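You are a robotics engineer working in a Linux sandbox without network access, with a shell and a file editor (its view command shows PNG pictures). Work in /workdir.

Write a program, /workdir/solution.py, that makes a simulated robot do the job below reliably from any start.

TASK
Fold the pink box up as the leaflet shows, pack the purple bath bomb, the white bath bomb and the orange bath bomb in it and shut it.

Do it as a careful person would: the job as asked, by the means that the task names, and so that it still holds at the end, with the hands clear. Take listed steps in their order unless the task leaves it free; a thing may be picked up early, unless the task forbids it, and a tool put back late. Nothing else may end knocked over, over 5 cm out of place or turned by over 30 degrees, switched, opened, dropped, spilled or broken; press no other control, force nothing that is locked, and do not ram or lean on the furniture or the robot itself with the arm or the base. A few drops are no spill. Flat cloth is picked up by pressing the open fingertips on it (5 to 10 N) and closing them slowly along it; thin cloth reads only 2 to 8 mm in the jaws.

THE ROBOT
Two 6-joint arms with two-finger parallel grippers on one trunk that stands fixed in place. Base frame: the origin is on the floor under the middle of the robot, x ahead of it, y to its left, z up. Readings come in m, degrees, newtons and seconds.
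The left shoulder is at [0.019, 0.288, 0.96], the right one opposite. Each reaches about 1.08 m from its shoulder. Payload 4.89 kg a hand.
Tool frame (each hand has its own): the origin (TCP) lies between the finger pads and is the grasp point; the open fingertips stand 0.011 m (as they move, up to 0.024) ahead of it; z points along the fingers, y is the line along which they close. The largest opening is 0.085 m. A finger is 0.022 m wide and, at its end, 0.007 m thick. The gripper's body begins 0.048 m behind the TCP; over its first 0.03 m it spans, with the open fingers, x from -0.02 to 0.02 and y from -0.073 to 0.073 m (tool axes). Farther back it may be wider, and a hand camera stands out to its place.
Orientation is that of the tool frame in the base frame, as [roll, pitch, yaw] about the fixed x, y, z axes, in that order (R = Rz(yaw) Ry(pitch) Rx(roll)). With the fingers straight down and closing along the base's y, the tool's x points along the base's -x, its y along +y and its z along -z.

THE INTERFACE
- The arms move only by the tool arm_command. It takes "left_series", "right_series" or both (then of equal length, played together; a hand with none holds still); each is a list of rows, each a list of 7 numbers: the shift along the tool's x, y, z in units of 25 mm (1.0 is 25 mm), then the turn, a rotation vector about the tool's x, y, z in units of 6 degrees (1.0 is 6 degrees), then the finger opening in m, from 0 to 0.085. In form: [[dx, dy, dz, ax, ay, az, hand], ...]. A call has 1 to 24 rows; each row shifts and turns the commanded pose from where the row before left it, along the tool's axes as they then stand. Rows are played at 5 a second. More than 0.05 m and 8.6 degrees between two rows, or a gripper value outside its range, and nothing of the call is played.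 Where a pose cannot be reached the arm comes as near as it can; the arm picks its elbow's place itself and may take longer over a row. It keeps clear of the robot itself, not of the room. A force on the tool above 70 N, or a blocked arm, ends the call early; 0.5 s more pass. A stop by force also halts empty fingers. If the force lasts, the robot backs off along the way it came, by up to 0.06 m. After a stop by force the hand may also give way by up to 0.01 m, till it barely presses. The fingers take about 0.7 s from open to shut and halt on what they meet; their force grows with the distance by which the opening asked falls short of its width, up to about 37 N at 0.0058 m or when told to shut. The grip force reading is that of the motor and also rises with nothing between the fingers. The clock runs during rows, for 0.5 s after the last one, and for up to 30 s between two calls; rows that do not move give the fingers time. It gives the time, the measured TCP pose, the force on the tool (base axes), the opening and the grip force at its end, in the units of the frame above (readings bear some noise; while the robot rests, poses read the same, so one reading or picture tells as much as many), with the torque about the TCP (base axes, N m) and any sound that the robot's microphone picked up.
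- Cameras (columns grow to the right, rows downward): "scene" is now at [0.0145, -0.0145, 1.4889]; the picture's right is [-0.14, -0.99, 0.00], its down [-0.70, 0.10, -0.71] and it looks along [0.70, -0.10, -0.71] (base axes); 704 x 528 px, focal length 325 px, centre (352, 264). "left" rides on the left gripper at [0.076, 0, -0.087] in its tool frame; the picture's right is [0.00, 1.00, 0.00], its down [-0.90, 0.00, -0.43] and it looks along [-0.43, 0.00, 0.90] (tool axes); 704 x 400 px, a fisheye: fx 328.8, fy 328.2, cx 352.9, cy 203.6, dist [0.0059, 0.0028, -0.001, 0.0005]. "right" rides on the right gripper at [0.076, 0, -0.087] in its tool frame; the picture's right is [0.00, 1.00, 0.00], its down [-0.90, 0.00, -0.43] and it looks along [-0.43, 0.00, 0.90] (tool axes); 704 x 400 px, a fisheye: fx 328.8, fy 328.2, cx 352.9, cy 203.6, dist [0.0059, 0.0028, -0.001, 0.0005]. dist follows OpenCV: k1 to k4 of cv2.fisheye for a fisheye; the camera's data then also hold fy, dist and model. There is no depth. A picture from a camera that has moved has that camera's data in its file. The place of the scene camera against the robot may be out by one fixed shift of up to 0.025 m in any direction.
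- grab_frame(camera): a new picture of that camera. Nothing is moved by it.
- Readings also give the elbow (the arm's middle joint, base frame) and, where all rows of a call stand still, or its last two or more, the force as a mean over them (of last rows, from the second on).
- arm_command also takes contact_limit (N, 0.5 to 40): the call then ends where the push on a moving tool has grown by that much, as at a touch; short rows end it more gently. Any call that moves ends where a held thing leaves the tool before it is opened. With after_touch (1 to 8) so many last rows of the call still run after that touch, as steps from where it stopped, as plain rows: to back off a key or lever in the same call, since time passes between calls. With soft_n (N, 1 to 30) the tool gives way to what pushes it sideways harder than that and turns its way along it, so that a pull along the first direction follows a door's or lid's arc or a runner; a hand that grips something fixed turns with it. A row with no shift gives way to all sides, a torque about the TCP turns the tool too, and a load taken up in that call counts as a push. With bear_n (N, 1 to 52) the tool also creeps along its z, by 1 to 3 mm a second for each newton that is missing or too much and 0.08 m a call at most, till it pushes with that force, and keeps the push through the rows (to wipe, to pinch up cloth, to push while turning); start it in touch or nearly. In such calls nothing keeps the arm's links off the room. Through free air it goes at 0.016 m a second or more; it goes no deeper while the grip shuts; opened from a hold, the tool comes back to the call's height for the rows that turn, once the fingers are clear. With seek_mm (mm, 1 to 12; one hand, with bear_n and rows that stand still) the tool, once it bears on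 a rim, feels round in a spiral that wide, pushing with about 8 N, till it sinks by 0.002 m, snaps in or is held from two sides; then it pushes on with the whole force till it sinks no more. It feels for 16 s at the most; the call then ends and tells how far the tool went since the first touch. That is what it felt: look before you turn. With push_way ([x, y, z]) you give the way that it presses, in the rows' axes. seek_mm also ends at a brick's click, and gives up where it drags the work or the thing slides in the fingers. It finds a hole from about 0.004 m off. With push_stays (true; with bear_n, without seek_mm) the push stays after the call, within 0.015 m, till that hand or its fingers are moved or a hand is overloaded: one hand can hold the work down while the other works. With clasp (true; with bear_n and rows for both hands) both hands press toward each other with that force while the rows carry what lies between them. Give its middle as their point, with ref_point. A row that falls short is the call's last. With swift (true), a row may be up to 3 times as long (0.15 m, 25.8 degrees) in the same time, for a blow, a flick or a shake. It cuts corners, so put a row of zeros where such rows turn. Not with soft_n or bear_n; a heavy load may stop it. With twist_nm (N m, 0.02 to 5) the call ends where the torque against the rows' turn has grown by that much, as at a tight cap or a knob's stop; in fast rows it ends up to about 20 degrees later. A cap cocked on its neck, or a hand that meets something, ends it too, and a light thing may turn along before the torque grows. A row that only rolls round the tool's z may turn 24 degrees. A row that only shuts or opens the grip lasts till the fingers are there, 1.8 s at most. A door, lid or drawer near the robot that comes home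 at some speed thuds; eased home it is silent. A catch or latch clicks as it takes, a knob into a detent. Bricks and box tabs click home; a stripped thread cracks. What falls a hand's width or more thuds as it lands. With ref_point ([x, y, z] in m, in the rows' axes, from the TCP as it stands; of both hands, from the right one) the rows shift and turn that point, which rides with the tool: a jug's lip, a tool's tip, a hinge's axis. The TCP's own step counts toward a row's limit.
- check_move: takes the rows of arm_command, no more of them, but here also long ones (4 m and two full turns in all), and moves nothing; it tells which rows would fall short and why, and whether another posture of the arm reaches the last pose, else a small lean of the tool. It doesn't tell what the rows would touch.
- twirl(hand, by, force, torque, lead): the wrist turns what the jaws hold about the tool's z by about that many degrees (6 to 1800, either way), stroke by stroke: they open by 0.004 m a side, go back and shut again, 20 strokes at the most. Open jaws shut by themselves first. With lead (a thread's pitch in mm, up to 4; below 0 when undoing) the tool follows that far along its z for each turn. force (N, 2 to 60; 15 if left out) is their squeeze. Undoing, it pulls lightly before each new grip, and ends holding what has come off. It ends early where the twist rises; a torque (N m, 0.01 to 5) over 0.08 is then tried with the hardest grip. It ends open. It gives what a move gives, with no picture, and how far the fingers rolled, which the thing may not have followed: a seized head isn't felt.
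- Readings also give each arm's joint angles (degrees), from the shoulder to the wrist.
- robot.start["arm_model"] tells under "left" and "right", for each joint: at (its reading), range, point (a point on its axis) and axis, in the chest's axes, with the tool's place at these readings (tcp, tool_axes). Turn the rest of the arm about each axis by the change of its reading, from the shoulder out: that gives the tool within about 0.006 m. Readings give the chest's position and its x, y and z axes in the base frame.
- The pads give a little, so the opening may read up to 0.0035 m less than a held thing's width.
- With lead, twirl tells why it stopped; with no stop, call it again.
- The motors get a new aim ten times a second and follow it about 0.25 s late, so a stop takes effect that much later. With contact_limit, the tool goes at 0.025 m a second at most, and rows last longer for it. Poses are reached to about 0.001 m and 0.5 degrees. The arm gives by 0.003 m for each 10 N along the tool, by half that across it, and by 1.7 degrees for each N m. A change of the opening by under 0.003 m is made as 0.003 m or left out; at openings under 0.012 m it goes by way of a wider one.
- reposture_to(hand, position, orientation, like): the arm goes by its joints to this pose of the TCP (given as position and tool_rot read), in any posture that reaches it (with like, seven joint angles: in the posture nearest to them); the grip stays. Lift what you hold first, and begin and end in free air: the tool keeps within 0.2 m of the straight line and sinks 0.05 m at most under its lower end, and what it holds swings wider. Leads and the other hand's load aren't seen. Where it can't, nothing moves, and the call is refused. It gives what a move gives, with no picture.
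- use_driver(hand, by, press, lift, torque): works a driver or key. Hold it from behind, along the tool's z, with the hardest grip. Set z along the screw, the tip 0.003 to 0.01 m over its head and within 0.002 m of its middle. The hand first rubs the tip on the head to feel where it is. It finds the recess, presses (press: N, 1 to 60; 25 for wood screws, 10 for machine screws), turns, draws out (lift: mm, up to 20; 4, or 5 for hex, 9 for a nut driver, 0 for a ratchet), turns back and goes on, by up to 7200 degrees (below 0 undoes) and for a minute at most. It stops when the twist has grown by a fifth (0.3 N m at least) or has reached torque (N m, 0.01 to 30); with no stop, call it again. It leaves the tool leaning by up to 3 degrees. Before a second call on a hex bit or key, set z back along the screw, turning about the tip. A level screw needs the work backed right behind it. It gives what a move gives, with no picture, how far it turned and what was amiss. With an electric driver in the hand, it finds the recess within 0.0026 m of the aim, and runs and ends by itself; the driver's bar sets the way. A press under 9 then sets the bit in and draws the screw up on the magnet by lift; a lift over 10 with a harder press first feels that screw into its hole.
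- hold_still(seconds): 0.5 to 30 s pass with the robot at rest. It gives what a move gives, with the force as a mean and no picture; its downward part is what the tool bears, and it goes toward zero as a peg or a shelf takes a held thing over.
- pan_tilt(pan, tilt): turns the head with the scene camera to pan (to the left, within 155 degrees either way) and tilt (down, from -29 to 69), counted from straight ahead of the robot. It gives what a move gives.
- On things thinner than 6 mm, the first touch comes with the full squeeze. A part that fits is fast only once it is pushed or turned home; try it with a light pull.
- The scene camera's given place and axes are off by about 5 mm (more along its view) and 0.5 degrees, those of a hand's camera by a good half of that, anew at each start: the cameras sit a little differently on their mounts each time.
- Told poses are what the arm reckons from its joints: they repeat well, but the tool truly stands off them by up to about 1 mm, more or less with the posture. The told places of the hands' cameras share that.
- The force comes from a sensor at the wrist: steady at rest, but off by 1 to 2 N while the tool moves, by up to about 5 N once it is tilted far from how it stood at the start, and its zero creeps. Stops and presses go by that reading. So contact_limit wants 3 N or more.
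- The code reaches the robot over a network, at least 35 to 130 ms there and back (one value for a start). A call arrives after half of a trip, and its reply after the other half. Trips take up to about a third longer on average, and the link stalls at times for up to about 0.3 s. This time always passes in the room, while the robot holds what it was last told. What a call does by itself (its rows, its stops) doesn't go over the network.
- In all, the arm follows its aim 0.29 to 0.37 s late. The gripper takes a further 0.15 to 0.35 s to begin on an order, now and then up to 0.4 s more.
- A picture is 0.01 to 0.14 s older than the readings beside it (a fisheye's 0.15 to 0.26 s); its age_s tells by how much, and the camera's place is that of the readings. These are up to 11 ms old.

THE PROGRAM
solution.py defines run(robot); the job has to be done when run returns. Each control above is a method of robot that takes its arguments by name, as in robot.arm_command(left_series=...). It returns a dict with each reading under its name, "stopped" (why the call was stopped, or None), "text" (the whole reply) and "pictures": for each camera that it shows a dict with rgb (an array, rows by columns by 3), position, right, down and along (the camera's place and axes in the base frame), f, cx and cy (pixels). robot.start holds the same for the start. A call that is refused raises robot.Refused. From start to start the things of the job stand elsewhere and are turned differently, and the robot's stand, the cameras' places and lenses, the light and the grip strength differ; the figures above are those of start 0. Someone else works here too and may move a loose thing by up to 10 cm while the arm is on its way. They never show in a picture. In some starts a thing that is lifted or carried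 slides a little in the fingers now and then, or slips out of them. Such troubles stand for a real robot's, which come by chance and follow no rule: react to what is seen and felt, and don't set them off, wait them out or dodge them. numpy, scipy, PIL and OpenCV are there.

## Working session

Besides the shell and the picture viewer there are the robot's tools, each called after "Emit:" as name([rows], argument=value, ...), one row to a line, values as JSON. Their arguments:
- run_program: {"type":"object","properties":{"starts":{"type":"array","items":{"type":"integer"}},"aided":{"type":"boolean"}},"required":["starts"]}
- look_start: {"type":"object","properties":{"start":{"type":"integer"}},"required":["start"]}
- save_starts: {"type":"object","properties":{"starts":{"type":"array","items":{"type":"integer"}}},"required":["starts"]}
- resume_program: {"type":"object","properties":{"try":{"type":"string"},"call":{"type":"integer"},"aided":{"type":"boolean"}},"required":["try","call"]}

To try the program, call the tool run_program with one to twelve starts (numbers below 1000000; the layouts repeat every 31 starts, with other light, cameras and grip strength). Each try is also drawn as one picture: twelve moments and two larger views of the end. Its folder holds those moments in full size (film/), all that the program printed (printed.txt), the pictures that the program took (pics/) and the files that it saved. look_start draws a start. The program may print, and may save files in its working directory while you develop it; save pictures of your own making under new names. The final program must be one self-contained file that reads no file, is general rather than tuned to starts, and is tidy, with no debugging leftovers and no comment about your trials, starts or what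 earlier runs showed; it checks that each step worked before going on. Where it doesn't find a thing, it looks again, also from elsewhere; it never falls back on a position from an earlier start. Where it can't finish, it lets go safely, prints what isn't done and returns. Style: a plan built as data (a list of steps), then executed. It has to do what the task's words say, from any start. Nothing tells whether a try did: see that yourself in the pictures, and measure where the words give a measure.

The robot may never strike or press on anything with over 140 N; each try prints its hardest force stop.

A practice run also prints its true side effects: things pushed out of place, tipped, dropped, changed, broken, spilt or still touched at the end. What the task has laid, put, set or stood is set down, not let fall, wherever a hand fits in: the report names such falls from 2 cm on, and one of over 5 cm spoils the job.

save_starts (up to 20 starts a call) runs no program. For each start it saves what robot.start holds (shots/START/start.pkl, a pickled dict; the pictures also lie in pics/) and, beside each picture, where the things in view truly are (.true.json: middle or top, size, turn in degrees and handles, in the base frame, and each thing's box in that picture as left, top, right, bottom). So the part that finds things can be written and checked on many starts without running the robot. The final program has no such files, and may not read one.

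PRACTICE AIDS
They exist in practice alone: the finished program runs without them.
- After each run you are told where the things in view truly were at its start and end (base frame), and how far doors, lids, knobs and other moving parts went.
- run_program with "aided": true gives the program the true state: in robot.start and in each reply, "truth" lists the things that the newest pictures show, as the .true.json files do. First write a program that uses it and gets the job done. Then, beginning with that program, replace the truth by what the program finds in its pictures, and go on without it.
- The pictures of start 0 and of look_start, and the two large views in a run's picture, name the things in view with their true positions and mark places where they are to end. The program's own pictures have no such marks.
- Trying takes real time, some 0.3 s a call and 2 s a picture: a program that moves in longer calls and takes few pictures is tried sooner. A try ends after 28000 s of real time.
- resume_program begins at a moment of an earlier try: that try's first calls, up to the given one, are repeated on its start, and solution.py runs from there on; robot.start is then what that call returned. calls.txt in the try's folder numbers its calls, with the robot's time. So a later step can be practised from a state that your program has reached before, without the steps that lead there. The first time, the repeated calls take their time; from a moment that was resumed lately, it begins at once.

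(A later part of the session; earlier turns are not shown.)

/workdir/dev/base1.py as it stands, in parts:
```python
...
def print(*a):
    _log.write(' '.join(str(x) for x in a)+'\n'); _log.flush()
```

View /workdir/v/leaf2.png

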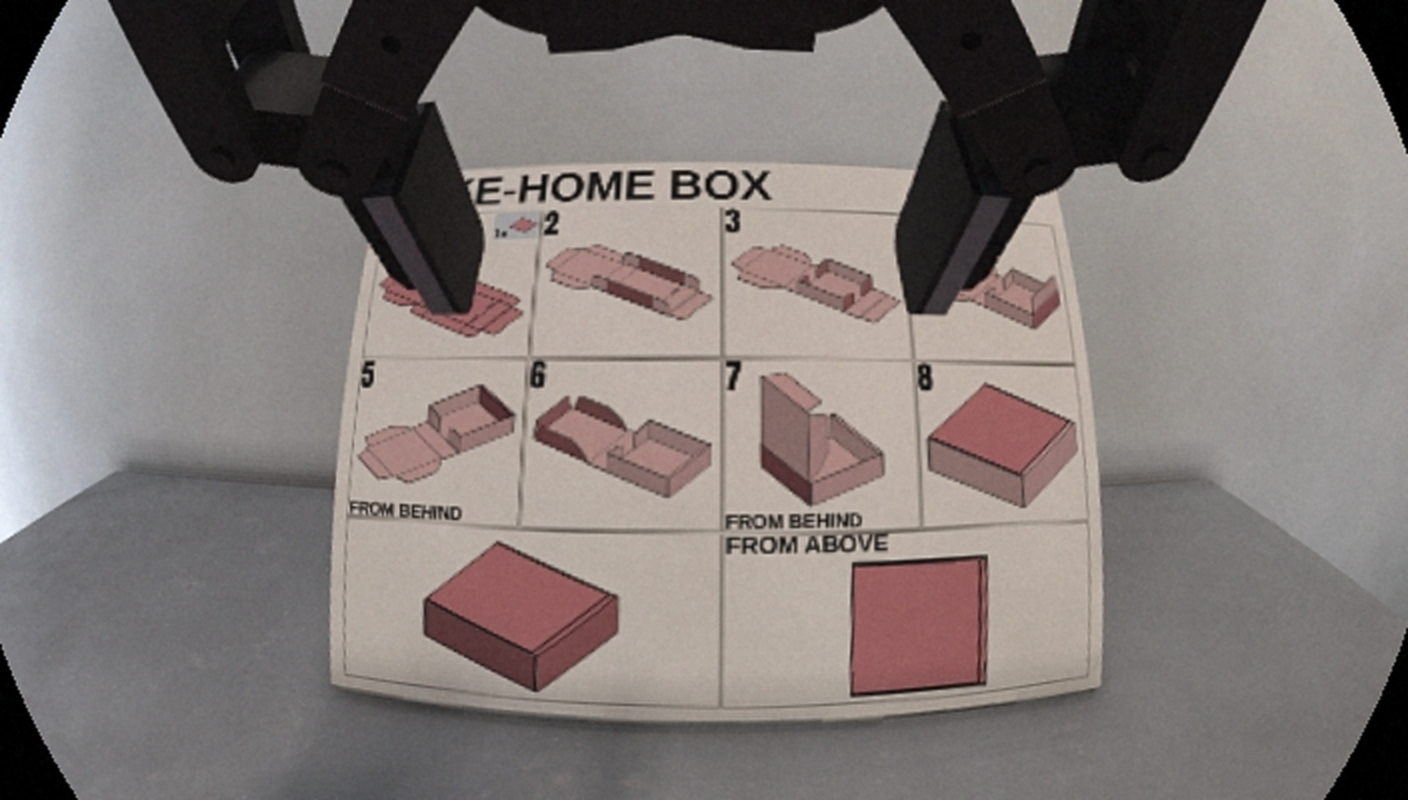

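```bash
cd /workdir; cat > sm <<'E'
#!/usr/bin/env python3
# ./sm FIRST [LAST]: troubles of runs
import sys,glob,re
a=int(sys.argv[1]); b=int(sys.argv[2]) if len(sys.argv)>2 else 999
for d in sorted(glob.glob('/workdir/runs/*')):
    n=int(d.split('/')[-1][:3])
    if a<=n<=b:
        print('####',d.split('/')[-1], open(d+'/printed.txt').read().strip()[:110] if glob.glob(d+'/printed.txt') else '')
        if not glob.glob(d+'/log.txt'): continue
        step=''; t=''
        for l in open(d+'/log.txt'):
            l=l.rstrip()
            m=re.match(r'  \d+ (\d+s)',l)
            if m: t=m[1]
            if l.startswith('== end'): print('  ',t,l[:160])
            elif l.startswith('=='): step=re.sub(r', real.*','',l[3:])
            elif l.startswith('!!') or 'BAD' in l or 'slide to' in l or 'Error' in l: print('  ',step[:2],step[step.rfind('('):]+')',l[:150])
E
chmod +x sm
```

```text
(no output)
```

Emit:
run_program(starts=[0,1,2,8], aided=true)

```text
start 0: the program ran to its end; ended at 402 s after 164 calls; force stops 0; side effects: none; picture: runs/050_start0/film.png
truly, at the start (base frame, m): pink box middle [0.73, 0.008, 0.741], turned -15.0 degrees; purple bath bomb middle [0.673, -0.277, 0.75], turned 125.0 degrees; pink box inside top [0.73, 0.01, 0.743], turned -15.0 degrees; white bath bomb middle [0.818, -0.364, 0.751], turned 29.0 degrees; orange bath bomb middle [0.861, -0.237, 0.75], turned 94.0 degrees; pink box left back ear middle [0.655, 0.144, 0.741], turned to 0.0 degrees (shut 90.0, open 0.0); pink box left side middle [0.626, 0.036, 0.741], turned to -0.0 degrees (shut 90.0, open 0.0); pink box back wall middle [0.759, 0.116, 0.741], turned to -0.0 degrees (shut 90.0, open 0.0); pink box left lid wing middle [0.694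, 0.248, 0.741], turned to 0.0 degrees (shut 90.0, open 0.0); pink box left front ear middle [0.597, -0.073, 0.741], turned to -0.0 degrees (shut 90.0, open 0.0); pink box lid middle [0.787, 0.22, 0.741], turned to 0.0 degrees (shut 90.0, open 0.0); pink box front wall middle [0.701, -0.101, 0.741], turned to -0.0 degrees (shut 90.0, open 0.0); pink box wall top middle [0.693, -0.128, 0.741], turned to -0.0 degrees (shut 90.0, open 0.0); pink box right back ear middle [0.862, 0.088, 0.741], turned to 0.0 degrees (shut 90.0, open 0.0); pink box right side middle [0.833, -0.02, 0.741], turned to -0.0 degrees (shut 90.0, open 0.0); pink box inner wall middle [0.686, -0.156, 0.741], turned to -0.0 degrees (shut 90.0, open 0.0)
truly, at the end (base frame, m): pink box middle [0.694, 0.018, 0.741], turned 7.0 degrees; purple bath bomb middle [0.673, -0.277, 0.75], turned 125.0 degrees; pink box inside top [0.694, 0.02, 0.743], turned 7.0 degrees; white bath bomb middle [0.818, -0.364, 0.751], turned 29.0 degrees; orange bath bomb middle [0.861, -0.237, 0.75], turned 94.0 degrees; pink box lid flap middle [0.657, 0.337, 0.742], turned to 0.4 degrees (shut 90.0, open 0.0); pink box left lid wing middle [0.572, 0.228, 0.742], turned to 0.2 degrees (shut 90.0, open 0.0); pink box lid middle [0.669, 0.236, 0.742], turned to -0.2 degrees (shut 90.0, open 0.0); pink box right lid wing middle [0.765, 0.25, 0.742], turned to 0.1 degrees (shut 90.0, open 0.0); pink box left back ear middle [0.63, 0.095, 0.769], turned to 88.6 degrees (shut 90.0, open 0.0); pink box inner wall middle [0.713, -0.148, 0.754], turned to 26.4 degrees (shut 90.0, open 0.0); pink box back wall middle [0.681, 0.129, 0.742], turned to 0.2 degrees (shut 90.0, open 0.0)
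truly, parts that move: pink box left back ear turns from 90 (shut) to 0 (open) degrees: 0 at the start, -25.8 to 153.3 on the way, 88.6 at the end; pink box left side turns from 90 (shut) to 0 (open) degrees: -0 at the start, -0 to 145.5 on the way, 86.8 at the end; pink box back wall turns from 90 (shut) to 0 (open) degrees: -0 at the start, -0.1 to 0.4 on the way, 0.2 at the end; pink box left lid wing turns from 90 (shut) to 0 (open) degrees: 0 at the start, 0 to 0.3 on the way, 0.2 at the end; pink box left front ear turns from 90 (shut) to 0 (open) degrees: -0 at the start, -25.8 to 157 on the way, 90.9 at the end; pink box lid turns from 90 (shut) to 0 (open) degrees: 0 at the start, -0.4 to 0.1 on the way, -0.2 at the end; pink box front wall turns from 90 (shut) to 0 (open) degrees: -0 at the start, -0.7 to 13.5 on the way, 0.7 at the end; pink box wall top turns from 90 (shut) to 0 (open) degrees: -0 at the start, -0.3 to 11.9 on the way, 0.1 at the end
Stopped: the inner wall did not come up. Not done: prise up the inner wall, roll the front wall over and lock it, crease the near wing, fold up the far wing, fold up the flap, pack the purple bath bomb, pack the white bath bomb, pack the orange bath bomb, prise up the lid, shut the lid.

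start 1: the program ran to its end; ended at 370 s after 146 calls; force stops 0; side effects: none; picture: runs/050_start1/film.png
truly, at the start (base frame, m): pink box middle [0.752, -0.011, 0.741], turned 1.0 degrees; purple bath bomb middle [0.678, -0.289, 0.75], turned 148.0 degrees; pink box inside top [0.752, -0.009, 0.743], turned 1.0 degrees; white bath bomb middle [0.838, -0.285, 0.751], turned -41.0 degrees; orange bath bomb middle [0.955, -0.172, 0.75], turned 141.0 degrees; pink box left back ear middle [0.643, 0.099, 0.741], turned to 0.0 degrees (shut 90.0, open 0.0); pink box left side middle [0.645, -0.013, 0.741], turned to -0.0 degrees (shut 90.0, open 0.0); pink box left lid wing middle [0.652, 0.21, 0.741], turned to 0.0 degrees (shut 90.0, open 0.0); pink box back wall middle [0.75, 0.101, 0.741], turned to -0.0 degrees (shut 90.0, open 0.0); pink box lid middle [0.749, 0.208, 0.741], turned to 0.0 degrees (shut 90.0, open 0.0); pink box left front ear middle [0.647, -0.125, 0.741], turned to -0.0 degrees (shut 90.0, open 0.0); pink box inner wall middle [0.755, -0.181, 0.741], turned to -0.0 degrees (shut 90.0, open 0.0); pink box lid flap middle [0.747, 0.311, 0.741], turned to 0.0 degrees (shut 90.0, open 0.0); pink box wall top middle [0.754, -0.152, 0.741], turned to -0.0 degrees (shut 90.0, open 0.0); pink box front wall middle [0.754, -0.123, 0.741], turned to -0.0 degrees (shut 90.0, open 0.0); pink box right back ear middle [0.857, 0.102, 0.741], turned to 0.0 degrees (shut 90.0, open 0.0)
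truly, at the end (base frame, m): pink box middle [0.72, 0.008, 0.741], turned 1.0 degrees; purple bath bomb middle [0.678, -0.289, 0.75], turned 148.0 degrees; pink box inside top [0.72, 0.009, 0.743], turned 1.0 degrees; white bath bomb middle [0.838, -0.285, 0.751], turned -41.0 degrees; orange bath bomb middle [0.955, -0.172, 0.75], turned 141.0 degrees; pink box left lid wing middle [0.62, 0.229, 0.742], turned to 0.1 degrees (shut 90.0, open 0.0); pink box lid flap middle [0.715, 0.329, 0.742], turned to 0.1 degrees (shut 90.0, open 0.0); pink box lid middle [0.717, 0.227, 0.742], turned to -0.2 degrees (shut 90.0, open 0.0); pink box inner wall middle [0.723, -0.159, 0.754], turned to 27.0 degrees (shut 90.0, open 0.0); pink box left back ear middle [0.665, 0.091, 0.768], turned to 88.0 degrees (shut 90.0, open 0.0)
truly, parts that move: pink box left back ear turns from 90 (shut) to 0 (open) degrees: 0 at the start, -31.2 to 152.4 on the way, 88 at the end; pink box left side turns from 90 (shut) to 0 (open) degrees: -0 at the start, -0 to 147.6 on the way, 88 at the end; pink box left lid wing turns from 90 (shut) to 0 (open) degrees: 0 at the start, 0 to 0.2 on the way, 0.1 at the end; pink box back wall turns from 90 (shut) to 0 (open) degrees: -0 at the start, -0.1 to 0.5 on the way, 0.5 at the end; pink box lid turns from 90 (shut) to 0 (open) degrees: 0 at the start, -0.5 to 0.1 on the way, -0.2 at the end; pink box left front ear turns from 90 (shut) to 0 (open) degrees: -0 at the start, -31.3 to 155.9 on the way, 90.4 at the end; pink box inner wall turns from 90 (shut) to 0 (open) degrees: -0 at the start, -0 to 53.5 on the way, 27 at the end; pink box lid flap turns from 90 (shut) to 0 (open) degrees: 0 at the start, 0 to 0.1 on the way, 0.1 at the end
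Stopped: the inner wall did not come up. Not done: prise up the inner wall, roll the front wall over and lock it, crease the near wing, fold up the far wing, fold up the flap, pack the purple bath bomb, pack the white bath bomb, pack the orange bath bomb, prise up the lid, shut the lid.

start 2: the program ran to its end; ended at 510 s after 205 calls; force stops 0; side effects: none; picture: runs/050_start2/film.png
truly, at the start (base frame, m): pink box middle [0.859, 0.227, 0.741], turned -2.0 degrees; purple bath bomb middle [0.772, -0.13, 0.75], turned 161.0 degrees; pink box inside top [0.859, 0.228, 0.743], turned -2.0 degrees; white bath bomb middle [0.904, -0.148, 0.751], turned -137.0 degrees; orange bath bomb middle [0.966, -0.069, 0.75], turned 169.0 degrees; pink box left back ear middle [0.756, 0.342, 0.741], turned to 0.0 degrees (shut 90.0, open 0.0); pink box left side middle [0.752, 0.23, 0.741], turned to -0.0 degrees (shut 90.0, open 0.0); pink box left lid wing middle [0.769, 0.452, 0.741], turned to 0.0 degrees (shut 90.0, open 0.0); pink box left front ear middle [0.749, 0.118, 0.741], turned to -0.0 degrees (shut 90.0, open 0.0); pink box back wall middle [0.863, 0.339, 0.741], turned to -0.0 degrees (shut 90.0, open 0.0); pink box lid middle [0.866, 0.446, 0.741], turned to 0.0 degrees (shut 90.0, open 0.0)
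truly, at the end (base frame, m): pink box middle [0.771, 0.154, 0.741], turned 1.0 degrees; purple bath bomb middle [0.772, -0.13, 0.75], turned 161.0 degrees; pink box inside top [0.771, 0.156, 0.743], turned 1.0 degrees; white bath bomb middle [0.904, -0.148, 0.751], turned -137.0 degrees; orange bath bomb middle [0.966, -0.069, 0.75], turned 169.0 degrees; pink box left lid wing middle [0.668, 0.374, 0.742], turned to 0.2 degrees (shut 90.0, open 0.0); pink box left back ear middle [0.715, 0.237, 0.768], turned to 87.4 degrees (shut 90.0, open 0.0); pink box left side middle [0.688, 0.152, 0.767], turned to 87.7 degrees (shut 90.0, open 0.0); pink box lid middle [0.765, 0.373, 0.742], turned to -0.0 degrees (shut 90.0, open 0.0); pink box back wall middle [0.768, 0.266, 0.742], turned to 0.0 degrees (shut 90.0, open 0.0); pink box lid flap middle [0.763, 0.476, 0.742], turned to 0.3 degrees (shut 90.0, open 0.0); pink box right back ear middle [0.823, 0.24, 0.769], turned to 87.5 degrees (shut 90.0, open 0.0)
truly, parts that move: pink box left back ear turns from 90 (shut) to 0 (open) degrees: 0 at the start, -27.9 to 152 on the way, 87.4 at the end; pink box left side turns from 90 (shut) to 0 (open) degrees: -0 at the start, -0 to 146.8 on the way, 87.7 at the end; pink box left lid wing turns from 90 (shut) to 0 (open) degrees: 0 at the start, 0 to 0.3 on the way, 0.2 at the end; pink box left front ear turns from 90 (shut) to 0 (open) degrees: -0 at the start, -27.9 to 155.1 on the way, 88.4 at the end; pink box back wall turns from 90 (shut) to 0 (open) degrees: -0 at the start, -1.7 to 0.4 on the way, 0 at the end; pink box lid turns from 90 (shut) to 0 (open) degrees: 0 at the start, -0.4 to 0.1 on the way, -0 at the end; pink box right back ear turns from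 90 (shut) to 0 (open) degrees: 0 at the start, -24.3 to 151.8 on the way, 87.5 at the end; pink box right lid wing turns from 90 (shut) to 0 (open) degrees: 0 at the start, 0 to 0.4 on the way, 0.4 at the end
Stopped: the front wall did not lock. Not done: roll the front wall over and lock it, crease the near wing, fold up the far wing, fold up the flap, pack the purple bath bomb, pack the white bath bomb, pack the orange bath bomb, prise up the lid, shut the lid.

start 8: the program ran to its end; ended at 550 s after 213 calls; force stops 1, the hardest at 70 N; side effects: none; picture: runs/050_start8/film.png
truly, at the start (base frame, m): pink box middle [0.728, 0.19, 0.741], turned -44.0 degrees; purple bath bomb middle [0.543, 0.004, 0.75], turned -113.0 degrees; pink box inside top [0.73, 0.191, 0.743], turned -44.0 degrees; white bath bomb middle [0.524, -0.122, 0.751], turned 129.0 degrees; orange bath bomb middle [0.658, -0.095, 0.75], turned 0.0 degrees; pink box left back ear middle [0.729, 0.344, 0.741], turned to 0.0 degrees (shut 90.0, open 0.0); pink box left side middle [0.651, 0.264, 0.741], turned to -0.0 degrees (shut 90.0, open 0.0); pink box left lid wing middle [0.814, 0.417, 0.741], turned to 0.0 degrees (shut 90.0, open 0.0); pink box right front ear middle [0.727, 0.034, 0.741], turned to -0.0 degrees (shut 90.0, open 0.0); pink box left front ear middle [0.573, 0.183, 0.741], turned to -0.0 degrees (shut 90.0, open 0.0); pink box back wall middle [0.807, 0.27, 0.741], turned to -0.0 degrees (shut 90.0, open 0.0); pink box inner wall middle [0.61, 0.068, 0.741], turned to -0.0 degrees (shut 90.0, open 0.0); pink box wall top middle [0.63, 0.088, 0.741], turned to -0.0 degrees (shut 90.0, open 0.0); pink box lid middle [0.881, 0.347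, 0.741], turned to 0.0 degrees (shut 90.0, open 0.0); pink box front wall middle [0.65, 0.109, 0.741], turned to -0.0 degrees (shut 90.0, open 0.0); pink box right side middle [0.805, 0.115, 0.741], turned to -0.0 degrees (shut 90.0, open 0.0)
truly, at the end (base frame, m): pink box middle [0.723, 0.166, 0.741], turned -35.0 degrees; purple bath bomb middle [0.543, 0.004, 0.75], turned -113.0 degrees; pink box inside top [0.724, 0.167, 0.743], turned -35.0 degrees; white bath bomb middle [0.524, -0.122, 0.751], turned 129.0 degrees; orange bath bomb middle [0.658, -0.095, 0.75], turned 0.0 degrees; pink box left side middle [0.655, 0.212, 0.767], turned to 87.6 degrees (shut 90.0, open 0.0); pink box left back ear middle [0.726, 0.266, 0.768], turned to 87.1 degrees (shut 90.0, open 0.0); pink box left front ear middle [0.631, 0.127, 0.768], turned to 88.3 degrees (shut 90.0, open 0.0); pink box left lid wing middle [0.769, 0.404, 0.742], turned to 0.1 degrees (shut 90.0, open 0.0); pink box inner wall middle [0.67, 0.089, 0.794], turned to 75.0 degrees (shut 90.0, open 0.0); pink box back wall middle [0.786, 0.258, 0.742], turned to 0.0 degrees (shut 90.0, open 0.0); pink box wall top middle [0.656, 0.068, 0.785], turned to 40.0 degrees (shut 90.0, open 0.0); pink box right back ear middle [0.815, 0.204, 0.768], turned to 87.4 degrees (shut 90.0, open 0.0); pink box front wall middle [0.665, 0.081, 0.762], turned to 51.8 degrees (shut 90.0, open 0.0); pink box lid middle [0.847, 0.346, 0.742], turned to -0.0 degrees (shut 90.0, open 0.0)
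truly, parts that move: pink box left back ear turns from 90 (shut) to 0 (open) degrees: 0 at the start, -27.9 to 151.5 on the way, 87.1 at the end; pink box left side turns from 90 (shut) to 0 (open) degrees: -0 at the start, -0 to 146.7 on the way, 87.6 at the end; pink box left lid wing turns from 90 (shut) to 0 (open) degrees: 0 at the start, 0 to 0.1 on the way, 0.1 at the end; pink box right front ear turns from 90 (shut) to 0 (open) degrees: -0 at the start, -27.4 to 159 on the way, 88.4 at the end; pink box left front ear turns from 90 (shut) to 0 (open) degrees: -0 at the start, -27.9 to 157 on the way, 88.3 at the end; pink box back wall turns from 90 (shut) to 0 (open) degrees: -0 at the start, -0.1 to 0.4 on the way, 0 at the end; pink box inner wall turns from 90 (shut) to 0 (open) degrees: -0 at the start, -0.1 to 130.5 on the way, 75 at the end; pink box wall top turns from 90 (shut) to 0 (open) degrees: -0 at the start, -0.2 to 70.3 on the way, 40 at the end
Stopped: the front wall did not lock. Not done: roll the front wall over and lock it, crease the near wing, fold up the far wing, fold up the flap, pack the purple bath bomb, pack the white bath bomb, pack the orange bath bomb, prise up the lid, shut the lid.
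```

```bash
cd /workdir; ./sm 50
```

```text
#### 050_start0 Stopped: the inner wall did not come up. Not done: prise up the inner wall, roll the front wall over and lock 
   1  (call 22)  * slide to [0.7197 0.017  0.7405] 1.2434497875801753e-14
   1  (call 22)  * see left BAD mis0.064 @(0.720,0.017,0.7405,0.0) err[-11.4 1.9 0.5]7.30  cpu0.2
   1  (call 22)  * slide to [0.7145 0.0192 0.7405] 3.631540582343618
   2  (call 59) !! Retry the far side slipped off the finger
   5  (call 94)  * see left BAD mis0.106 @(0.721,0.017,0.7405,-0.3) err[26.2 -2.2 0.5]-6.57 ns:87 fs:87/77 nbe:89 nfe:-12/-11 fbe:88 ffe:85/101 cpu0.7
   7  (call 118) !! Retry the inner wall did not come up
   7  (call 134) !! Retry the inner wall did not come up
   7  (call 141) !! Retry the inner wall did not come up
   7  (call 148) !! Retry the inner wall did not come up
   7  (call 155) !! Retry the inner wall did not come up
   402s == end real 538s {'nw': 0.2, 'fw': 0.1, 'flap': 0.4, 'nbe': 88.6, 'iw': 26.4, 'BW': 0.2, 'lid': -0.2}
#### 050_start1 Stopped: the inner wall did not come up. Not done: prise up the inner wall, roll the front wall over and lock 
   1  (call 22)  * slide to [0.7228 0.0087 0.7398] -1.099120794378905e-14
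   7  (call 100) !! Retry the inner wall did not come up
   7  (call 116) !! Retry the inner wall did not come up
   7  (call 123) !! Retry the inner wall did not come up
   7  (call 130) !! Retry the inner wall did not come up
   7  (call 137) !! Retry the inner wall did not come up
   370s == end real 498s {'nw': 0.1, 'flap': 0.1, 'nbe': 88.0, 'iw': 27.0, 'lid': -0.2}
#### 050_start2 Stopped: the front wall did not lock. Not done: roll the front wall over and lock it, crease the near wing, fo
   1  (call 22)  * slide to [0.7784 0.1565 0.7398] -0.49999999999999734
   1  (call 22)  * slide to [0.7738 0.1529 0.7398] -0.459702424174609
   7  (call 111) !! Retry the inner wall did not come up
   8  (call 138) !! Retry the front wall did not lock
   8  (call 151) !! Retry the front wall did not lock
   8  (call 164) !! Retry the front wall did not lock
   8  (call 177) !! Retry the front wall did not lock
   8  (call 190) !! Retry the front wall did not lock
   510s == end real 676s {'ns': 87.7, 'nw': 0.2, 'flap': 0.3, 'nbe': 87.4, 'fbe': 87.5, 'BW': 0.0, 'lid': -0.0}
#### 050_start8 Stopped: the front wall did not lock. Not done: roll the front wall over and lock it, crease the near wing, fo
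   2  (call 39) !! Retry the far side slipped off the finger
   5  (call 73) !! Trouble stopped in row 10 (right hand): the force on the tool passed its limit at 70 N (the readings are from after the stop); the commanded pose i
   5  (call 87)  * slide to [0.727  0.1638 0.7394] -34.74999999999999
   5  (call 87)  * slide to [0.7288 0.1594 0.7394] -34.54866320856117
   8  (call 146) !! Retry the front wall did not lock
   8  (call 159) !! Retry the front wall did not lock
   8  (call 172) !! Retry the front wall did not lock
   8  (call 185) !! Retry the front wall did not lock
   8  (call 198) !! Retry the front wall did not lock
   550s == end real 699s {'ns': 87.6, 'nw': 0.1, 'nbe': 87.1, 'nfe': 88.3, 'fbe': 87.4, 'FW': 51.8, 'wt': 40.0, 'iw': 75.0, 'BW': 0.0, 'lid': -0.0}
```

```bash
cd /workdir; cat > lg <<'E'
#!/usr/bin/env python3
# ./lg [run prefix] [first call] [last call] : log of a run, shortened
import sys,glob,re
a=sys.argv[1:]
ds=sorted(glob.glob('/workdir/runs/'+(a[0] if a else '')+'*')); ds=ds if a else ds[-1:]
lo=int(a[1]) if len(a)>1 else 0; hi=int(a[2]) if len(a)>2 else 9999
for d in ds:
    print('####',d); n=0
    for l in open(d+'/log.txt'):
        m=re.match(r'  (\d+) ',l) or re.match(r'== .*\(call (\d+)',l)
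        if m: n=int(m[1])
        if lo<=n<=hi: print(re.sub(r'stopped in row (\d*) \((.)[a-z]* hand\): the force on the tool changed.*',r'TOUCH\1\2',l.rstrip()))
E
./lg 050_start1 100 130; ./lg 050_start2 111 165
```

```text
#### /workdir/runs/050_start1
== 7 prise up the inner wall (call 100, real 371s)
  101 280s travel<park l[-157.0 357.3 347.8] F[0.3 0.2 -0.3] g0
  102 281s release<hold r[-0.9 -175.3 16.9] F[0.7 -0.3 -0.2] g0 box[-2.3 -0.3]-0.2
  103 284s travel<park r[-171.4 -362.0 347.1] F[0.2 -0.0 -0.7] g0 box[-2.5 0.1]-0.1
  104 287s travel<press l[-1.1 18.2 75.7] F[-0.4 -2.6 1.7] g0 box[-2.3 -0.3]-0.2
  105 291s press<hold l[-0.3 19.8 11.3] F[0.0 -2.7 0.8] g0 box[-2.3 -0.3]-0.2
  106 293s press<hold l[0.5 19.6 4.0] F[-10.6 -2.4 37.5] g0 box[-2.3 -0.3]-0.2
  107 294s press<hold l[0.5 19.6 4.0] F[-1.0 -5.1 43.3] g0 box[-2.1 -0.3]-0.1
  108 298s view<look r[10.7 -110.3 181.6] F[-0.8 -0.1 0.2] g0 box[-2.1 -0.3]-0.1
 * see right ok mis0.000 @(0.723,0.005,0.7398,0.7) err[0.2 -0.9 -0.2]-0.30 ns:87 fs:86 nbe:88 nfe:91 fbe:87 ffe:92 cpu0.4
  110 300s travel<travel r[0.1 -203.9 89.9] F[-0.6 -0.4 -0.4] g0
  111 301s prise<prise_open r[0.2 -204.3 3.6] F[-0.5 0.5 0.2] g0
  112 303s prise<prise_open r[1.5 -197.7 0.9] F[0.3 -10.2 5.1] g0
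  113 307s prise<prise_open r[1.7 -171.1 42.7] F[-2.5 -11.4 13.9] g0 box[-0.3 2.0]0.2 wt:7 iw:53
  114 308s prise_open<action r[0.3 -184.0 47.2] F[-0.5 0.4 0.2] g0 box[-0.3 2.0]0.2 wt:0 iw:22
  115 310s view<look r[11.1 -109.6 180.9] F[-0.2 -0.1 0.0] g0 box[-0.3 2.0]0.2
 * see right ok mis0.000 @(0.723,0.006,0.7398,0.7) err[0.9 -0.6 -0.2]-0.17 ns:87 fs:86 nbe:88 nfe:91 fbe:87 ffe:92 iw:14/22 cpu0.6
!! Retry the inner wall did not come up
== 7 prise up the inner wall (call 116, real 415s)
  117 313s travel<travel r[-0.1 -204.4 90.3] F[-0.6 -0.1 0.2] g0
  118 314s prise<prise_open r[0.8 -205.0 4.2] F[-0.8 -0.6 0.4] g0
  119 316s prise<prise_open r[0.7 -201.2 1.3] F[-2.5 -20.1 7.7] g0 iw:24
  120 319s prise<prise_open r[0.9 -168.3 37.6] F[0.1 -3.1 0.7] g0 FW:10 wt:12 iw:53
  121 320s prise_open<action r[0.3 -183.9 48.0] F[-0.6 0.3 -0.5] g0 FW:1 wt:0 iw:25
  122 323s view<look r[11.1 -109.7 181.3] F[-0.3 -0.7 0.0] g0
 * see right ok mis0.000 @(0.723,0.007,0.7398,0.8) err[0.7 -0.6 -0.2]-0.21 ns:87 fs:86 nbe:88 nfe:91 fbe:87 ffe:92 iw:16/25 cpu0.6
!! Retry the inner wall did not come up
== 7 prise up the inner wall (call 123, real 434s)
  124 325s travel<travel r[-1.0 -204.9 90.2] F[-0.2 -0.2 0.8] g0
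  125 326s prise<prise_open r[0.8 -203.8 4.0] F[-0.5 0.0 0.6] g0
  126 328s prise<prise_open r[1.3 -199.7 2.1] F[-1.7 -18.1 8.7] g0 iw:28
  127 332s prise<prise_open r[0.6 -167.4 37.1] F[-0.3 -3.5 0.4] g0 FW:12 wt:12 iw:53
  128 333s prise_open<action r[0.6 -183.5 47.6] F[-0.8 0.0 0.0] g0 FW:1 wt:0 iw:26
  129 335s view<look r[11.3 -110.0 181.7] F[-0.4 -0.3 0.3] g0
 * see right ok mis0.000 @(0.723,0.007,0.7398,0.8) err[0.5 -0.5 -0.2]-0.23 ns:87 fs:86 nbe:88 nfe:91 fbe:86/87 ffe:92 iw:15/26 cpu0.5
!! Retry the inner wall did not come up
== 7 prise up the inner wall (call 130, real 452s)
#### /workdir/runs/050_start2
== 7 prise up the inner wall (call 111, real 382s)
  112 290s travel<park l[-209.6 210.1 323.0] F[0.2 0.1 -0.2] g0
  113 292s release<hold r[-1.9 -175.0 11.6] F[1.1 -0.7 0.4] g0
  114 295s travel<park r[-231.5 -507.3 322.4] F[0.4 0.2 0.0] g0
  115 299s travel<press l[0.1 19.8 75.9] F[2.4 0.4 -0.6] g0
  116 302s press<hold l[0.1 19.8 11.8] F[1.1 -0.0 -0.7] g0
  117 304s press<hold l[0.6 19.5 4.1] F[-11.0 -0.7 35.6] g0
  118 305s press<hold l[0.7 19.5 4.0] F[-1.2 -2.0 41.8] g0
  119 309s view<look r[8.5 -108.4 180.0] F[-0.0 -0.2 -0.1] g0
 * see right ok mis0.004 @(0.775,0.154,0.7398,1.4) err[0.1 -1.1 -0.2]-0.31 ns:87 fs:86 nbe:85/88 nfe:120/90 fbe:85/88 ffe:94/92 cpu0.4
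  121 311s travel<travel r[0.3 -205.3 89.9] F[0.5 -0.3 0.0] g0
  122 313s prise<prise_open r[-0.2 -203.7 3.7] F[0.2 -0.4 0.1] g0
  123 314s prise<prise_open r[1.0 -193.9 1.2] F[0.3 -3.5 4.3] g0
  124 316s prise<prise_open r[0.7 -189.6 1.7] F[0.4 -2.7 4.6] g0
  125 317s prise<prise_open r[0.9 -183.7 1.8] F[0.2 -2.9 4.3] g0
  126 318s prise<prise_open r[0.9 -178.5 1.9] F[0.2 -2.9 3.7] g0
  127 321s prise<prise_open r[0.0 -158.2 23.7] F[0.4 -0.5 -0.2] g0
  128 322s prise_open<action r[-0.1 -184.2 47.6] F[0.4 0.1 0.0] g0
  129 324s view<look r[9.9 -109.2 181.8] F[0.3 -0.6 -0.4] g0
 * see right ok mis0.003 @(0.774,0.154,0.7398,1.5) err[-0.3 -1.1 -0.2]-0.28 ns:87 fs:86 nbe:85/88 nfe:120/90 fbe:85/88 ffe:94/92 cpu0.5
!! Retry the inner wall did not come up
== 7 prise up the inner wall (call 130, real 429s)
  131 326s travel<travel r[1.1 -204.7 89.9] F[0.2 -0.0 0.3] g0
  132 328s prise<prise_open r[-1.2 -204.0 3.2] F[0.6 -0.1 0.6] g0
  133 329s prise<prise_open r[-0.8 -196.7 -1.1] F[-2.3 -9.0 1.1] g0
  134 330s prise<prise_open r[-0.7 -196.2 -1.2] F[-1.2 -12.5 1.6] g0
  135 333s prise<prise_open r[0.5 -169.2 41.8] F[-2.7 -10.8 12.2] g0 box[0.8 2.9]0.6 wt:8 iw:53
  136 334s prise_open<action r[-0.6 -183.7 47.0] F[0.6 0.2 -0.1] g0 box[0.8 2.9]0.6 wt:0 iw:23
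  137 336s view<look r[10.5 -109.4 180.4] F[0.1 -0.7 -0.3] g0 box[0.8 2.9]0.6
 * see right ok mis0.003 @(0.775,0.155,0.7398,1.7) err[0.1 -2.2 -0.2]-0.33 ns:87 fs:86 nbe:85/88 nfe:120/90 fbe:85/88 ffe:95/92 iw:23 cpu0.6
== 8 roll the front wall over and lock it (call 138, real 448s)
  139 341s travel<travel r[-0.1 -215.6 56.8] F[0.6 -1.0 0.1] g0 box[-0.1 2.2]0.3
  140 343s lock_front<action r[-0.7 -187.8 6.0] F[0.8 -2.6 0.2] g0 box[-0.1 2.2]0.3 FW:2 wt:3 iw:28
  141 348s lock_front<action r[-0.3 -60.5 71.4] F[1.2 -3.6 3.1] g0 box[-0.1 2.2]0.3 FW:90 wt:14 iw:51
  142 353s lock_front<action r[29.5 -52.3 51.2] F[-1.5 2.2 2.9] g71 box[-0.1 2.0]0.3 ffe:89 FW:89 wt:10 iw:126
  143 356s lock_front<action r[29.6 -70.1 42.6] F[1.3 18.9 0.9] g71 fs:89 FW:91 wt:37 iw:130
  144 359s lock_front<action r[31.1 -73.4 35.4] F[-2.4 7.8 22.1] g73 ns:89 wt:57 iw:120
  145 361s lock_front<action r[30.6 -73.2 33.7] F[-3.6 8.3 26.6] g74 wt:70 iw:108
  146 362s lock_front<action r[30.7 -73.0 33.2] F[-3.8 10.2 31.8] g75
  147 364s lock_front<action r[30.4 -73.2 32.9] F[-3.3 18.6 35.6] g75
  148 366s lock_front<action l[2.2 19.4 5.2] F[-1.3 -0.5 3.0] g0 r[31.9 -67.9 42.8] F[0.5 1.9 1.7] g69 ns:88 FW:89 wt:57 stopped in row 6 (right hand): the held thing left the tool; the commanded pose is now the measured one
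  149 368s lock_front<action l[2.3 19.3 4.0] F[3.6 -3.6 45.0] g0 r[30.1 -46.6 58.7] F[0.6 -0.0 1.6] g69 nfe:89 FW:81 wt:43 iw:81
  150 372s view<look r[9.5 -110.5 182.5] F[-0.0 -0.3 -0.2] g0 fs:86 ffe:88 FW:52 wt:39 iw:74
 * see right ok mis0.007 @(0.777,0.153,0.7398,1.7) err[1.4 -1.3 -0.2]-0.16 ns:87 fs:88/86 nbe:85/88 nfe:89 fbe:85/88 ffe:89 FW:56/52 wt:31/39 iw:79/74 cpu0.6
!! Retry the front wall did not lock
== 8 roll the front wall over and lock it (call 151, real 500s)
  152 376s travel<travel r[-0.5 -149.2 95.4] F[0.4 -0.6 0.6] g0
  153 378s lock_front<action r[-0.2 -151.3 21.6] F[0.3 -0.9 0.5] g0
  154 383s lock_front<action r[0.6 -41.6 39.9] F[2.1 11.9 13.9] g0 ns:90 fs:90 ffe:89 FW:78 wt:25 iw:101
  155 386s lock_front<action r[30.0 -52.6 51.1] F[-1.7 1.8 4.0] g72 wt:33 iw:92
  156 388s lock_front<action r[30.3 -72.2 49.7] F[1.4 16.6 13.1] g74 FW:77 wt:34 iw:90
  157 391s lock_front<action r[29.9 -71.2 45.8] F[3.4 16.4 40.8] g75 FW:80 wt:22 iw:105
  158 393s lock_front<action r[29.5 -70.1 43.7] F[1.2 17.4 45.1] g75 FW:82 wt:20 iw:110
  159 395s lock_front<action r[29.9 -68.8 43.1] F[0.5 20.9 49.0] g76 FW:84 wt:21 iw:112
  160 397s lock_front<action r[29.7 -68.0 41.7] F[-2.1 31.3 51.2] g76 FW:85 wt:25
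  161 399s lock_front<action l[1.2 21.1 5.0] F[-1.4 0.7 4.4] g0 r[32.2 -57.8 52.3] F[0.3 0.7 3.1] g71 FW:78 wt:41 iw:84 stopped in row 8 (right hand): the held thing left the tool; the commanded pose is now the measured one
  162 401s lock_front<action l[1.2 21.2 3.8] F[3.8 -3.4 45.6] g0 r[30.7 -46.6 58.9] F[1.2 -0.3 2.3] g70 FW:75 iw:82
  163 404s view<look r[9.9 -110.5 181.6] F[0.3 -0.2 0.2] g0 ns:88 fs:86 FW:52 wt:39 iw:74
 * see right ok mis0.006 @(0.777,0.153,0.7398,1.6) err[1.3 -0.9 -0.2]-0.21 ns:88 fs:88/86 nbe:85/88 nfe:89 fbe:85/88 ffe:89 FW:56/52 wt:33/39 iw:76/74 cpu0.6
!! Retry the front wall did not lock
== 8 roll the front wall over and lock it (call 164, real 541s)
  165 408s travel<travel r[0.4 -150.1 96.5] F[1.0 -0.8 0.7] g0
```

```bash
cd /workdir; grep -n "==" runs/047_start5/log.txt | head; ./lg 047 | grep -A16 "roll the front" | head -40; ./lg 050_start8 146 160; ./lg 046 | grep -A16 "roll the front" | head -18
```

```text
1:== 8 roll the front wall over and lock it (call 157, real 43s)
12:== 9 crease the near wing (call 167, real 80s)
32:== 10 fold up the far wing (call 186, real 135s)
43:== 11 fold up the flap (call 196, real 176s)
55:== 12 pack the purple bath bomb (call 207, real 217s)
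72:== 13 pack the white bath bomb (call 220, real 255s)
87:== 14 pack the orange bath bomb (call 231, real 294s)
100:== end real 324s {'fs': 89.2, 'nw': 46.7, 'fw': 91.2, 'flap': 97.8, 'nbe': 87.2, 'nfe': 89.6, 'fbe': 87.1, 'FW': 89.5, 'wt': 79.7, 'iw': 99.4, 'lid': -0.0}
== 8 roll the front wall over and lock it (call 157, real 43s)
  158 399s travel<travel r[-0.9 -149.5 96.3] F[-0.1 -0.9 1.4] g0 box[0.6 3.8]-0.3 ns:88 fs:87 nbe:87 nfe:88 fbe:87 ffe:88 FW:52 wt:40 iw:74
  159 402s lock_front<action r[-1.0 -150.4 21.5] F[0.0 -1.0 1.7] g0 box[0.8 3.8]-0.2
  160 407s lock_front<action r[-0.8 -42.7 39.1] F[-0.4 7.4 12.8] g0 box[1.2 5.8]0.2 ns:90 fs:90 ffe:89 FW:82 wt:25 iw:106
  161 409s lock_front<action r[29.8 -53.5 51.1] F[0.9 3.5 0.9] g71 box[0.5 3.1]-0.4 FW:86 wt:40 iw:102
  162 412s lock_front<action r[30.8 -77.4 42.9] F[1.5 6.7 2.6] g71 box[0.8 -2.2]-0.1 nfe:90 ffe:90 FW:90 wt:60 iw:120
  163 415s lock_front<action r[31.2 -77.1 34.6] F[-2.3 4.6 23.7] g72 box[0.7 -2.6]-0.1 FW:90 wt:81 iw:99 heard: click, click
  164 417s lock_front<action l[0.3 23.4 5.1] F[-2.2 0.7 3.4] g0 r[30.8 -68.4 43.9] F[2.3 1.2 -0.6] g70 box[0.8 -2.1]-0.1 wt:80 stopped in row 4 (right hand): the held thing left the tool; the commanded pose is now the measured one
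  165 419s lock_front<action l[0.3 23.4 3.8] F[-2.2 -1.8 45.0] g0 r[31.9 -46.1 57.8] F[2.1 0.9 -0.3] g70 box[0.8 -2.1]-0.1
  166 423s view<look r[10.6 -110.3 181.4] F[-0.3 -0.4 -0.1] g0 box[0.8 -1.9]-0.0
 * see right ok mis0.000 @(0.698,0.097,0.7399,3.6) err[-1.4 1.3 -0.1]-0.08 ns:88/90 fs:89 nbe:86/87 nfe:89 fbe:85/87 ffe:89 FW:90 wt:80 iw:99 cpu0.6
== 9 crease the near wing (call 167, real 80s)
  168 427s travel<park r[-167.0 -447.4 335.4] F[0.1 -0.5 0.3] g0
  169 428s release<hold l[-3.2 24.4 13.9] F[-1.9 0.4 0.9] g0
  170 431s travel<park l[-121.2 272.0 336.5] F[-0.6 0.0 0.4] g0
  171 436s travel<press r[2.8 188.9 76.8] F[0.2 -1.6 2.2] g0
  172 439s press<hold r[-0.2 190.2 11.1] F[-0.1 -1.3 2.0] g0
#### /workdir/runs/050_start8
== 8 roll the front wall over and lock it (call 146, real 473s)
  147 376s travel<travel r[0.4 -215.7 56.0] F[0.2 -0.6 0.0] g0 box[-0.2 2.3]-0.0  stops so far: 1, the hardest at 70 N
  148 378s lock_front<action r[0.2 -187.8 6.4] F[0.1 -4.6 2.0] g0 box[-0.2 2.3]-0.0 wt:3 iw:29 stops so far: 1, the hardest at 70 N
  149 384s lock_front<action r[-0.2 -61.1 72.3] F[1.9 -2.9 3.1] g0 box[-0.2 2.3]-0.0 FW:91 wt:14 iw:52 stops so far: 1, the hardest at 70 N
  150 388s lock_front<action r[30.1 -53.0 51.8] F[-2.3 3.1 1.4] g70 box[-0.3 2.2]-0.0 nfe:90 ffe:89 FW:88 wt:11 iw:127 stops so far: 1, the hardest at 70 N
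  151 391s lock_front<action r[30.4 -72.3 43.6] F[-0.7 22.4 -2.2] g71 ns:89 fs:89 FW:91 wt:36 iw:130 stops so far: 1, the hardest at 70 N
  152 395s lock_front<action r[29.6 -73.8 36.3] F[-2.2 9.0 23.2] g73 FW:90 wt:70 iw:106 stops so far: 1, the hardest at 70 N
  153 397s lock_front<action r[29.2 -73.7 35.0] F[-3.2 5.7 29.6] g75  stops so far: 1, the hardest at 70 N
  154 399s lock_front<action r[28.8 -73.9 34.2] F[-4.2 6.5 32.2] g76  stops so far: 1, the hardest at 70 N
  155 402s lock_front<action r[29.5 -74.2 34.7] F[-1.1 20.1 38.1] g75  stops so far: 1, the hardest at 70 N
  156 404s lock_front<action l[-0.0 19.0 5.2] F[-2.1 -3.1 5.0] g0 r[31.9 -66.0 46.3] F[0.1 2.9 -0.5] g70 ns:88 fs:88 FW:88 wt:54 iw:104 stops so far: 1, the hardest at 70 N stopped in row 7 (right hand): the held thing left the tool; the commanded pose is now the measured one
  157 405s lock_front<action l[0.7 19.5 3.9] F[-3.4 -11.1 49.3] g0 r[31.0 -47.1 58.8] F[-0.2 0.8 -0.5] g70 FW:82 wt:44 iw:82 stops so far: 1, the hardest at 70 N
  158 409s view<look r[9.8 -111.6 181.9] F[-0.0 -0.4 0.0] g0 nfe:88 ffe:88 FW:52 wt:40 iw:75 stops so far: 1, the hardest at 70 N
 * see right ok mis0.006 @(0.725,0.165,0.7394,-33.6) err[0.5 0.9 -0.6]0.37 ns:86/88 fs:87 nbe:85/87 nfe:89 fbe:85/88 ffe:89 FW:52 wt:32/40 iw:76 cpu0.6
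!! Retry the front wall did not lock
== 8 roll the front wall over and lock it (call 159, real 524s)
  160 413s travel<travel r[0.3 -150.1 96.2] F[-0.3 -0.5 0.0] g0  stops so far: 1, the hardest at 70 N
== 8 roll the front wall over and lock it (call 145, real 1s)
  146 366s travel<travel r[-0.1 -215.1 56.7] F[-0.4 -1.1 1.5] g0 ns:87 fs:87 nbe:87 nfe:90 fbe:87 ffe:92 iw:23
  147 368s lock_front<action r[-0.0 -187.7 6.4] F[-0.6 -3.6 1.5] g0 FW:2 wt:3 iw:29
  148 374s lock_front<action r[0.5 -60.9 72.0] F[1.4 -4.0 3.8] g0 FW:90 wt:14 iw:53
  149 378s lock_front<action r[30.5 -52.8 51.5] F[0.1 3.5 2.4] g70 ffe:89 FW:88 wt:11 iw:126
  150 382s lock_front<action r[30.4 -68.7 37.7] F[-3.3 20.4 31.7] g74 ns:89 fs:89 FW:90 wt:45 iw:125
  151 383s lock_front<action r[30.5 -68.9 37.5] F[-3.2 20.0 31.6] g74 wt:47 iw:123
  152 386s lock_front<action r[31.5 -68.9 34.9] F[-2.9 20.0 37.3] g72 FW:89 wt:73 iw:100
  153 388s lock_front<action r[30.9 -69.1 34.0] F[-5.9 23.7 45.1] g75
  154 390s lock_front<action l[0.9 18.7 4.7] F[-5.4 2.2 7.1] g0 r[33.0 -60.5 51.1] F[2.2 2.2 1.0] g70 FW:87 wt:50 iw:97 stopped in row 8 (right hand): the held thing left the tool; the commanded pose is now the measured one
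  155 391s lock_front<action r[31.3 -46.0 58.4] F[2.1 1.2 0.0] g70 FW:80 wt:45 iw:82
  156 396s view<look r[10.8 -110.4 181.6] F[-0.0 -0.1 -0.3] g0 ns:88 fs:87 nfe:88 ffe:88 FW:52 wt:40 iw:74
 * see right ok mis0.000 @(0.699,0.097,0.7399,3.7) err[-0.6 -3.8 -0.1]0.30 ns:87/88 fs:88/87 nbe:85/87 nfe:89 fbe:85/87 ffe:89 FW:59/52 wt:34/40 iw:75/74 cpu0.6
!! Retry the front wall did not lock
== 8 roll the front wall over and lock it (call 157, real 50s)
  158 400s travel<travel r[-0.7 -149.8 96.5] F[-0.1 -0.6 1.3] g0 box[0.6 3.8]-0.3
  159 402s lock_front<action r[-0.4 -150.0 46.2] F[0.0 -1.3 1.4] g0 box[0.6 3.8]-0.3
  160 407s lock_front<action r[-0.6 -46.8 31.3] F[-0.2 -0.1 0.2] g0 box[1.0 3.8]-0.1 ffe:92
```

```bash
cd /workdir; cat dev/ov.py; python3 dev/ov.py 050_start1 116,123
```

```text
exec(open('/workdir/dev/lib.py').read())
# ov.py run call,call,... [true] : overlays; state = the one after the fit (that of the next picture) or the true one
D=load(sys.argv[1]); P=D['pics']; ims=[]
for c in map(int,sys.argv[2].split(',')):
    i=min(range(len(P)),key=lambda k:abs(P[k]['call']-c)); p=mkpic(D,i); st=dict(P[i]['state'])
    if 'fit' in sys.argv:
        job=Job.__new__(Job); job.state=st; job.carrying=False; job.bombs={k:Bomb(*b) for k,b in P[i]['bombs'].items()}; FITS=1
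        job.see_box(p,P[i].get('searches')); st=job.state
    else:
        st.update(P[i]['angles'])
        if P[i]['frame']: st.update(zip(PLACE,P[i]['frame']))
    print(P[i]['call'],P[i]['cam'],round(float(misfit(p,st)),4),{k:(round(st[k]),round(P[i]['angles'].get(k,-99))) for k in PANELS if abs(st[k])>2}); ims.append(overlay(p,st))
show(ims)
116 right 0.0 {'inner wall': (22, 22), 'near side': (88, 88), 'near back ear': (88, 88), 'near front ear': (90, 90), 'far side': (86, 86), 'far back ear': (87, 87), 'far front ear': (91, 91)}
123 right 0.0 {'inner wall': (25, 25), 'near side': (88, 88), 'near back ear': (88, 88), 'near front ear': (90, 90), 'far side': (86, 86), 'far back ear': (87, 87), 'far front ear': (91, 91)}
```

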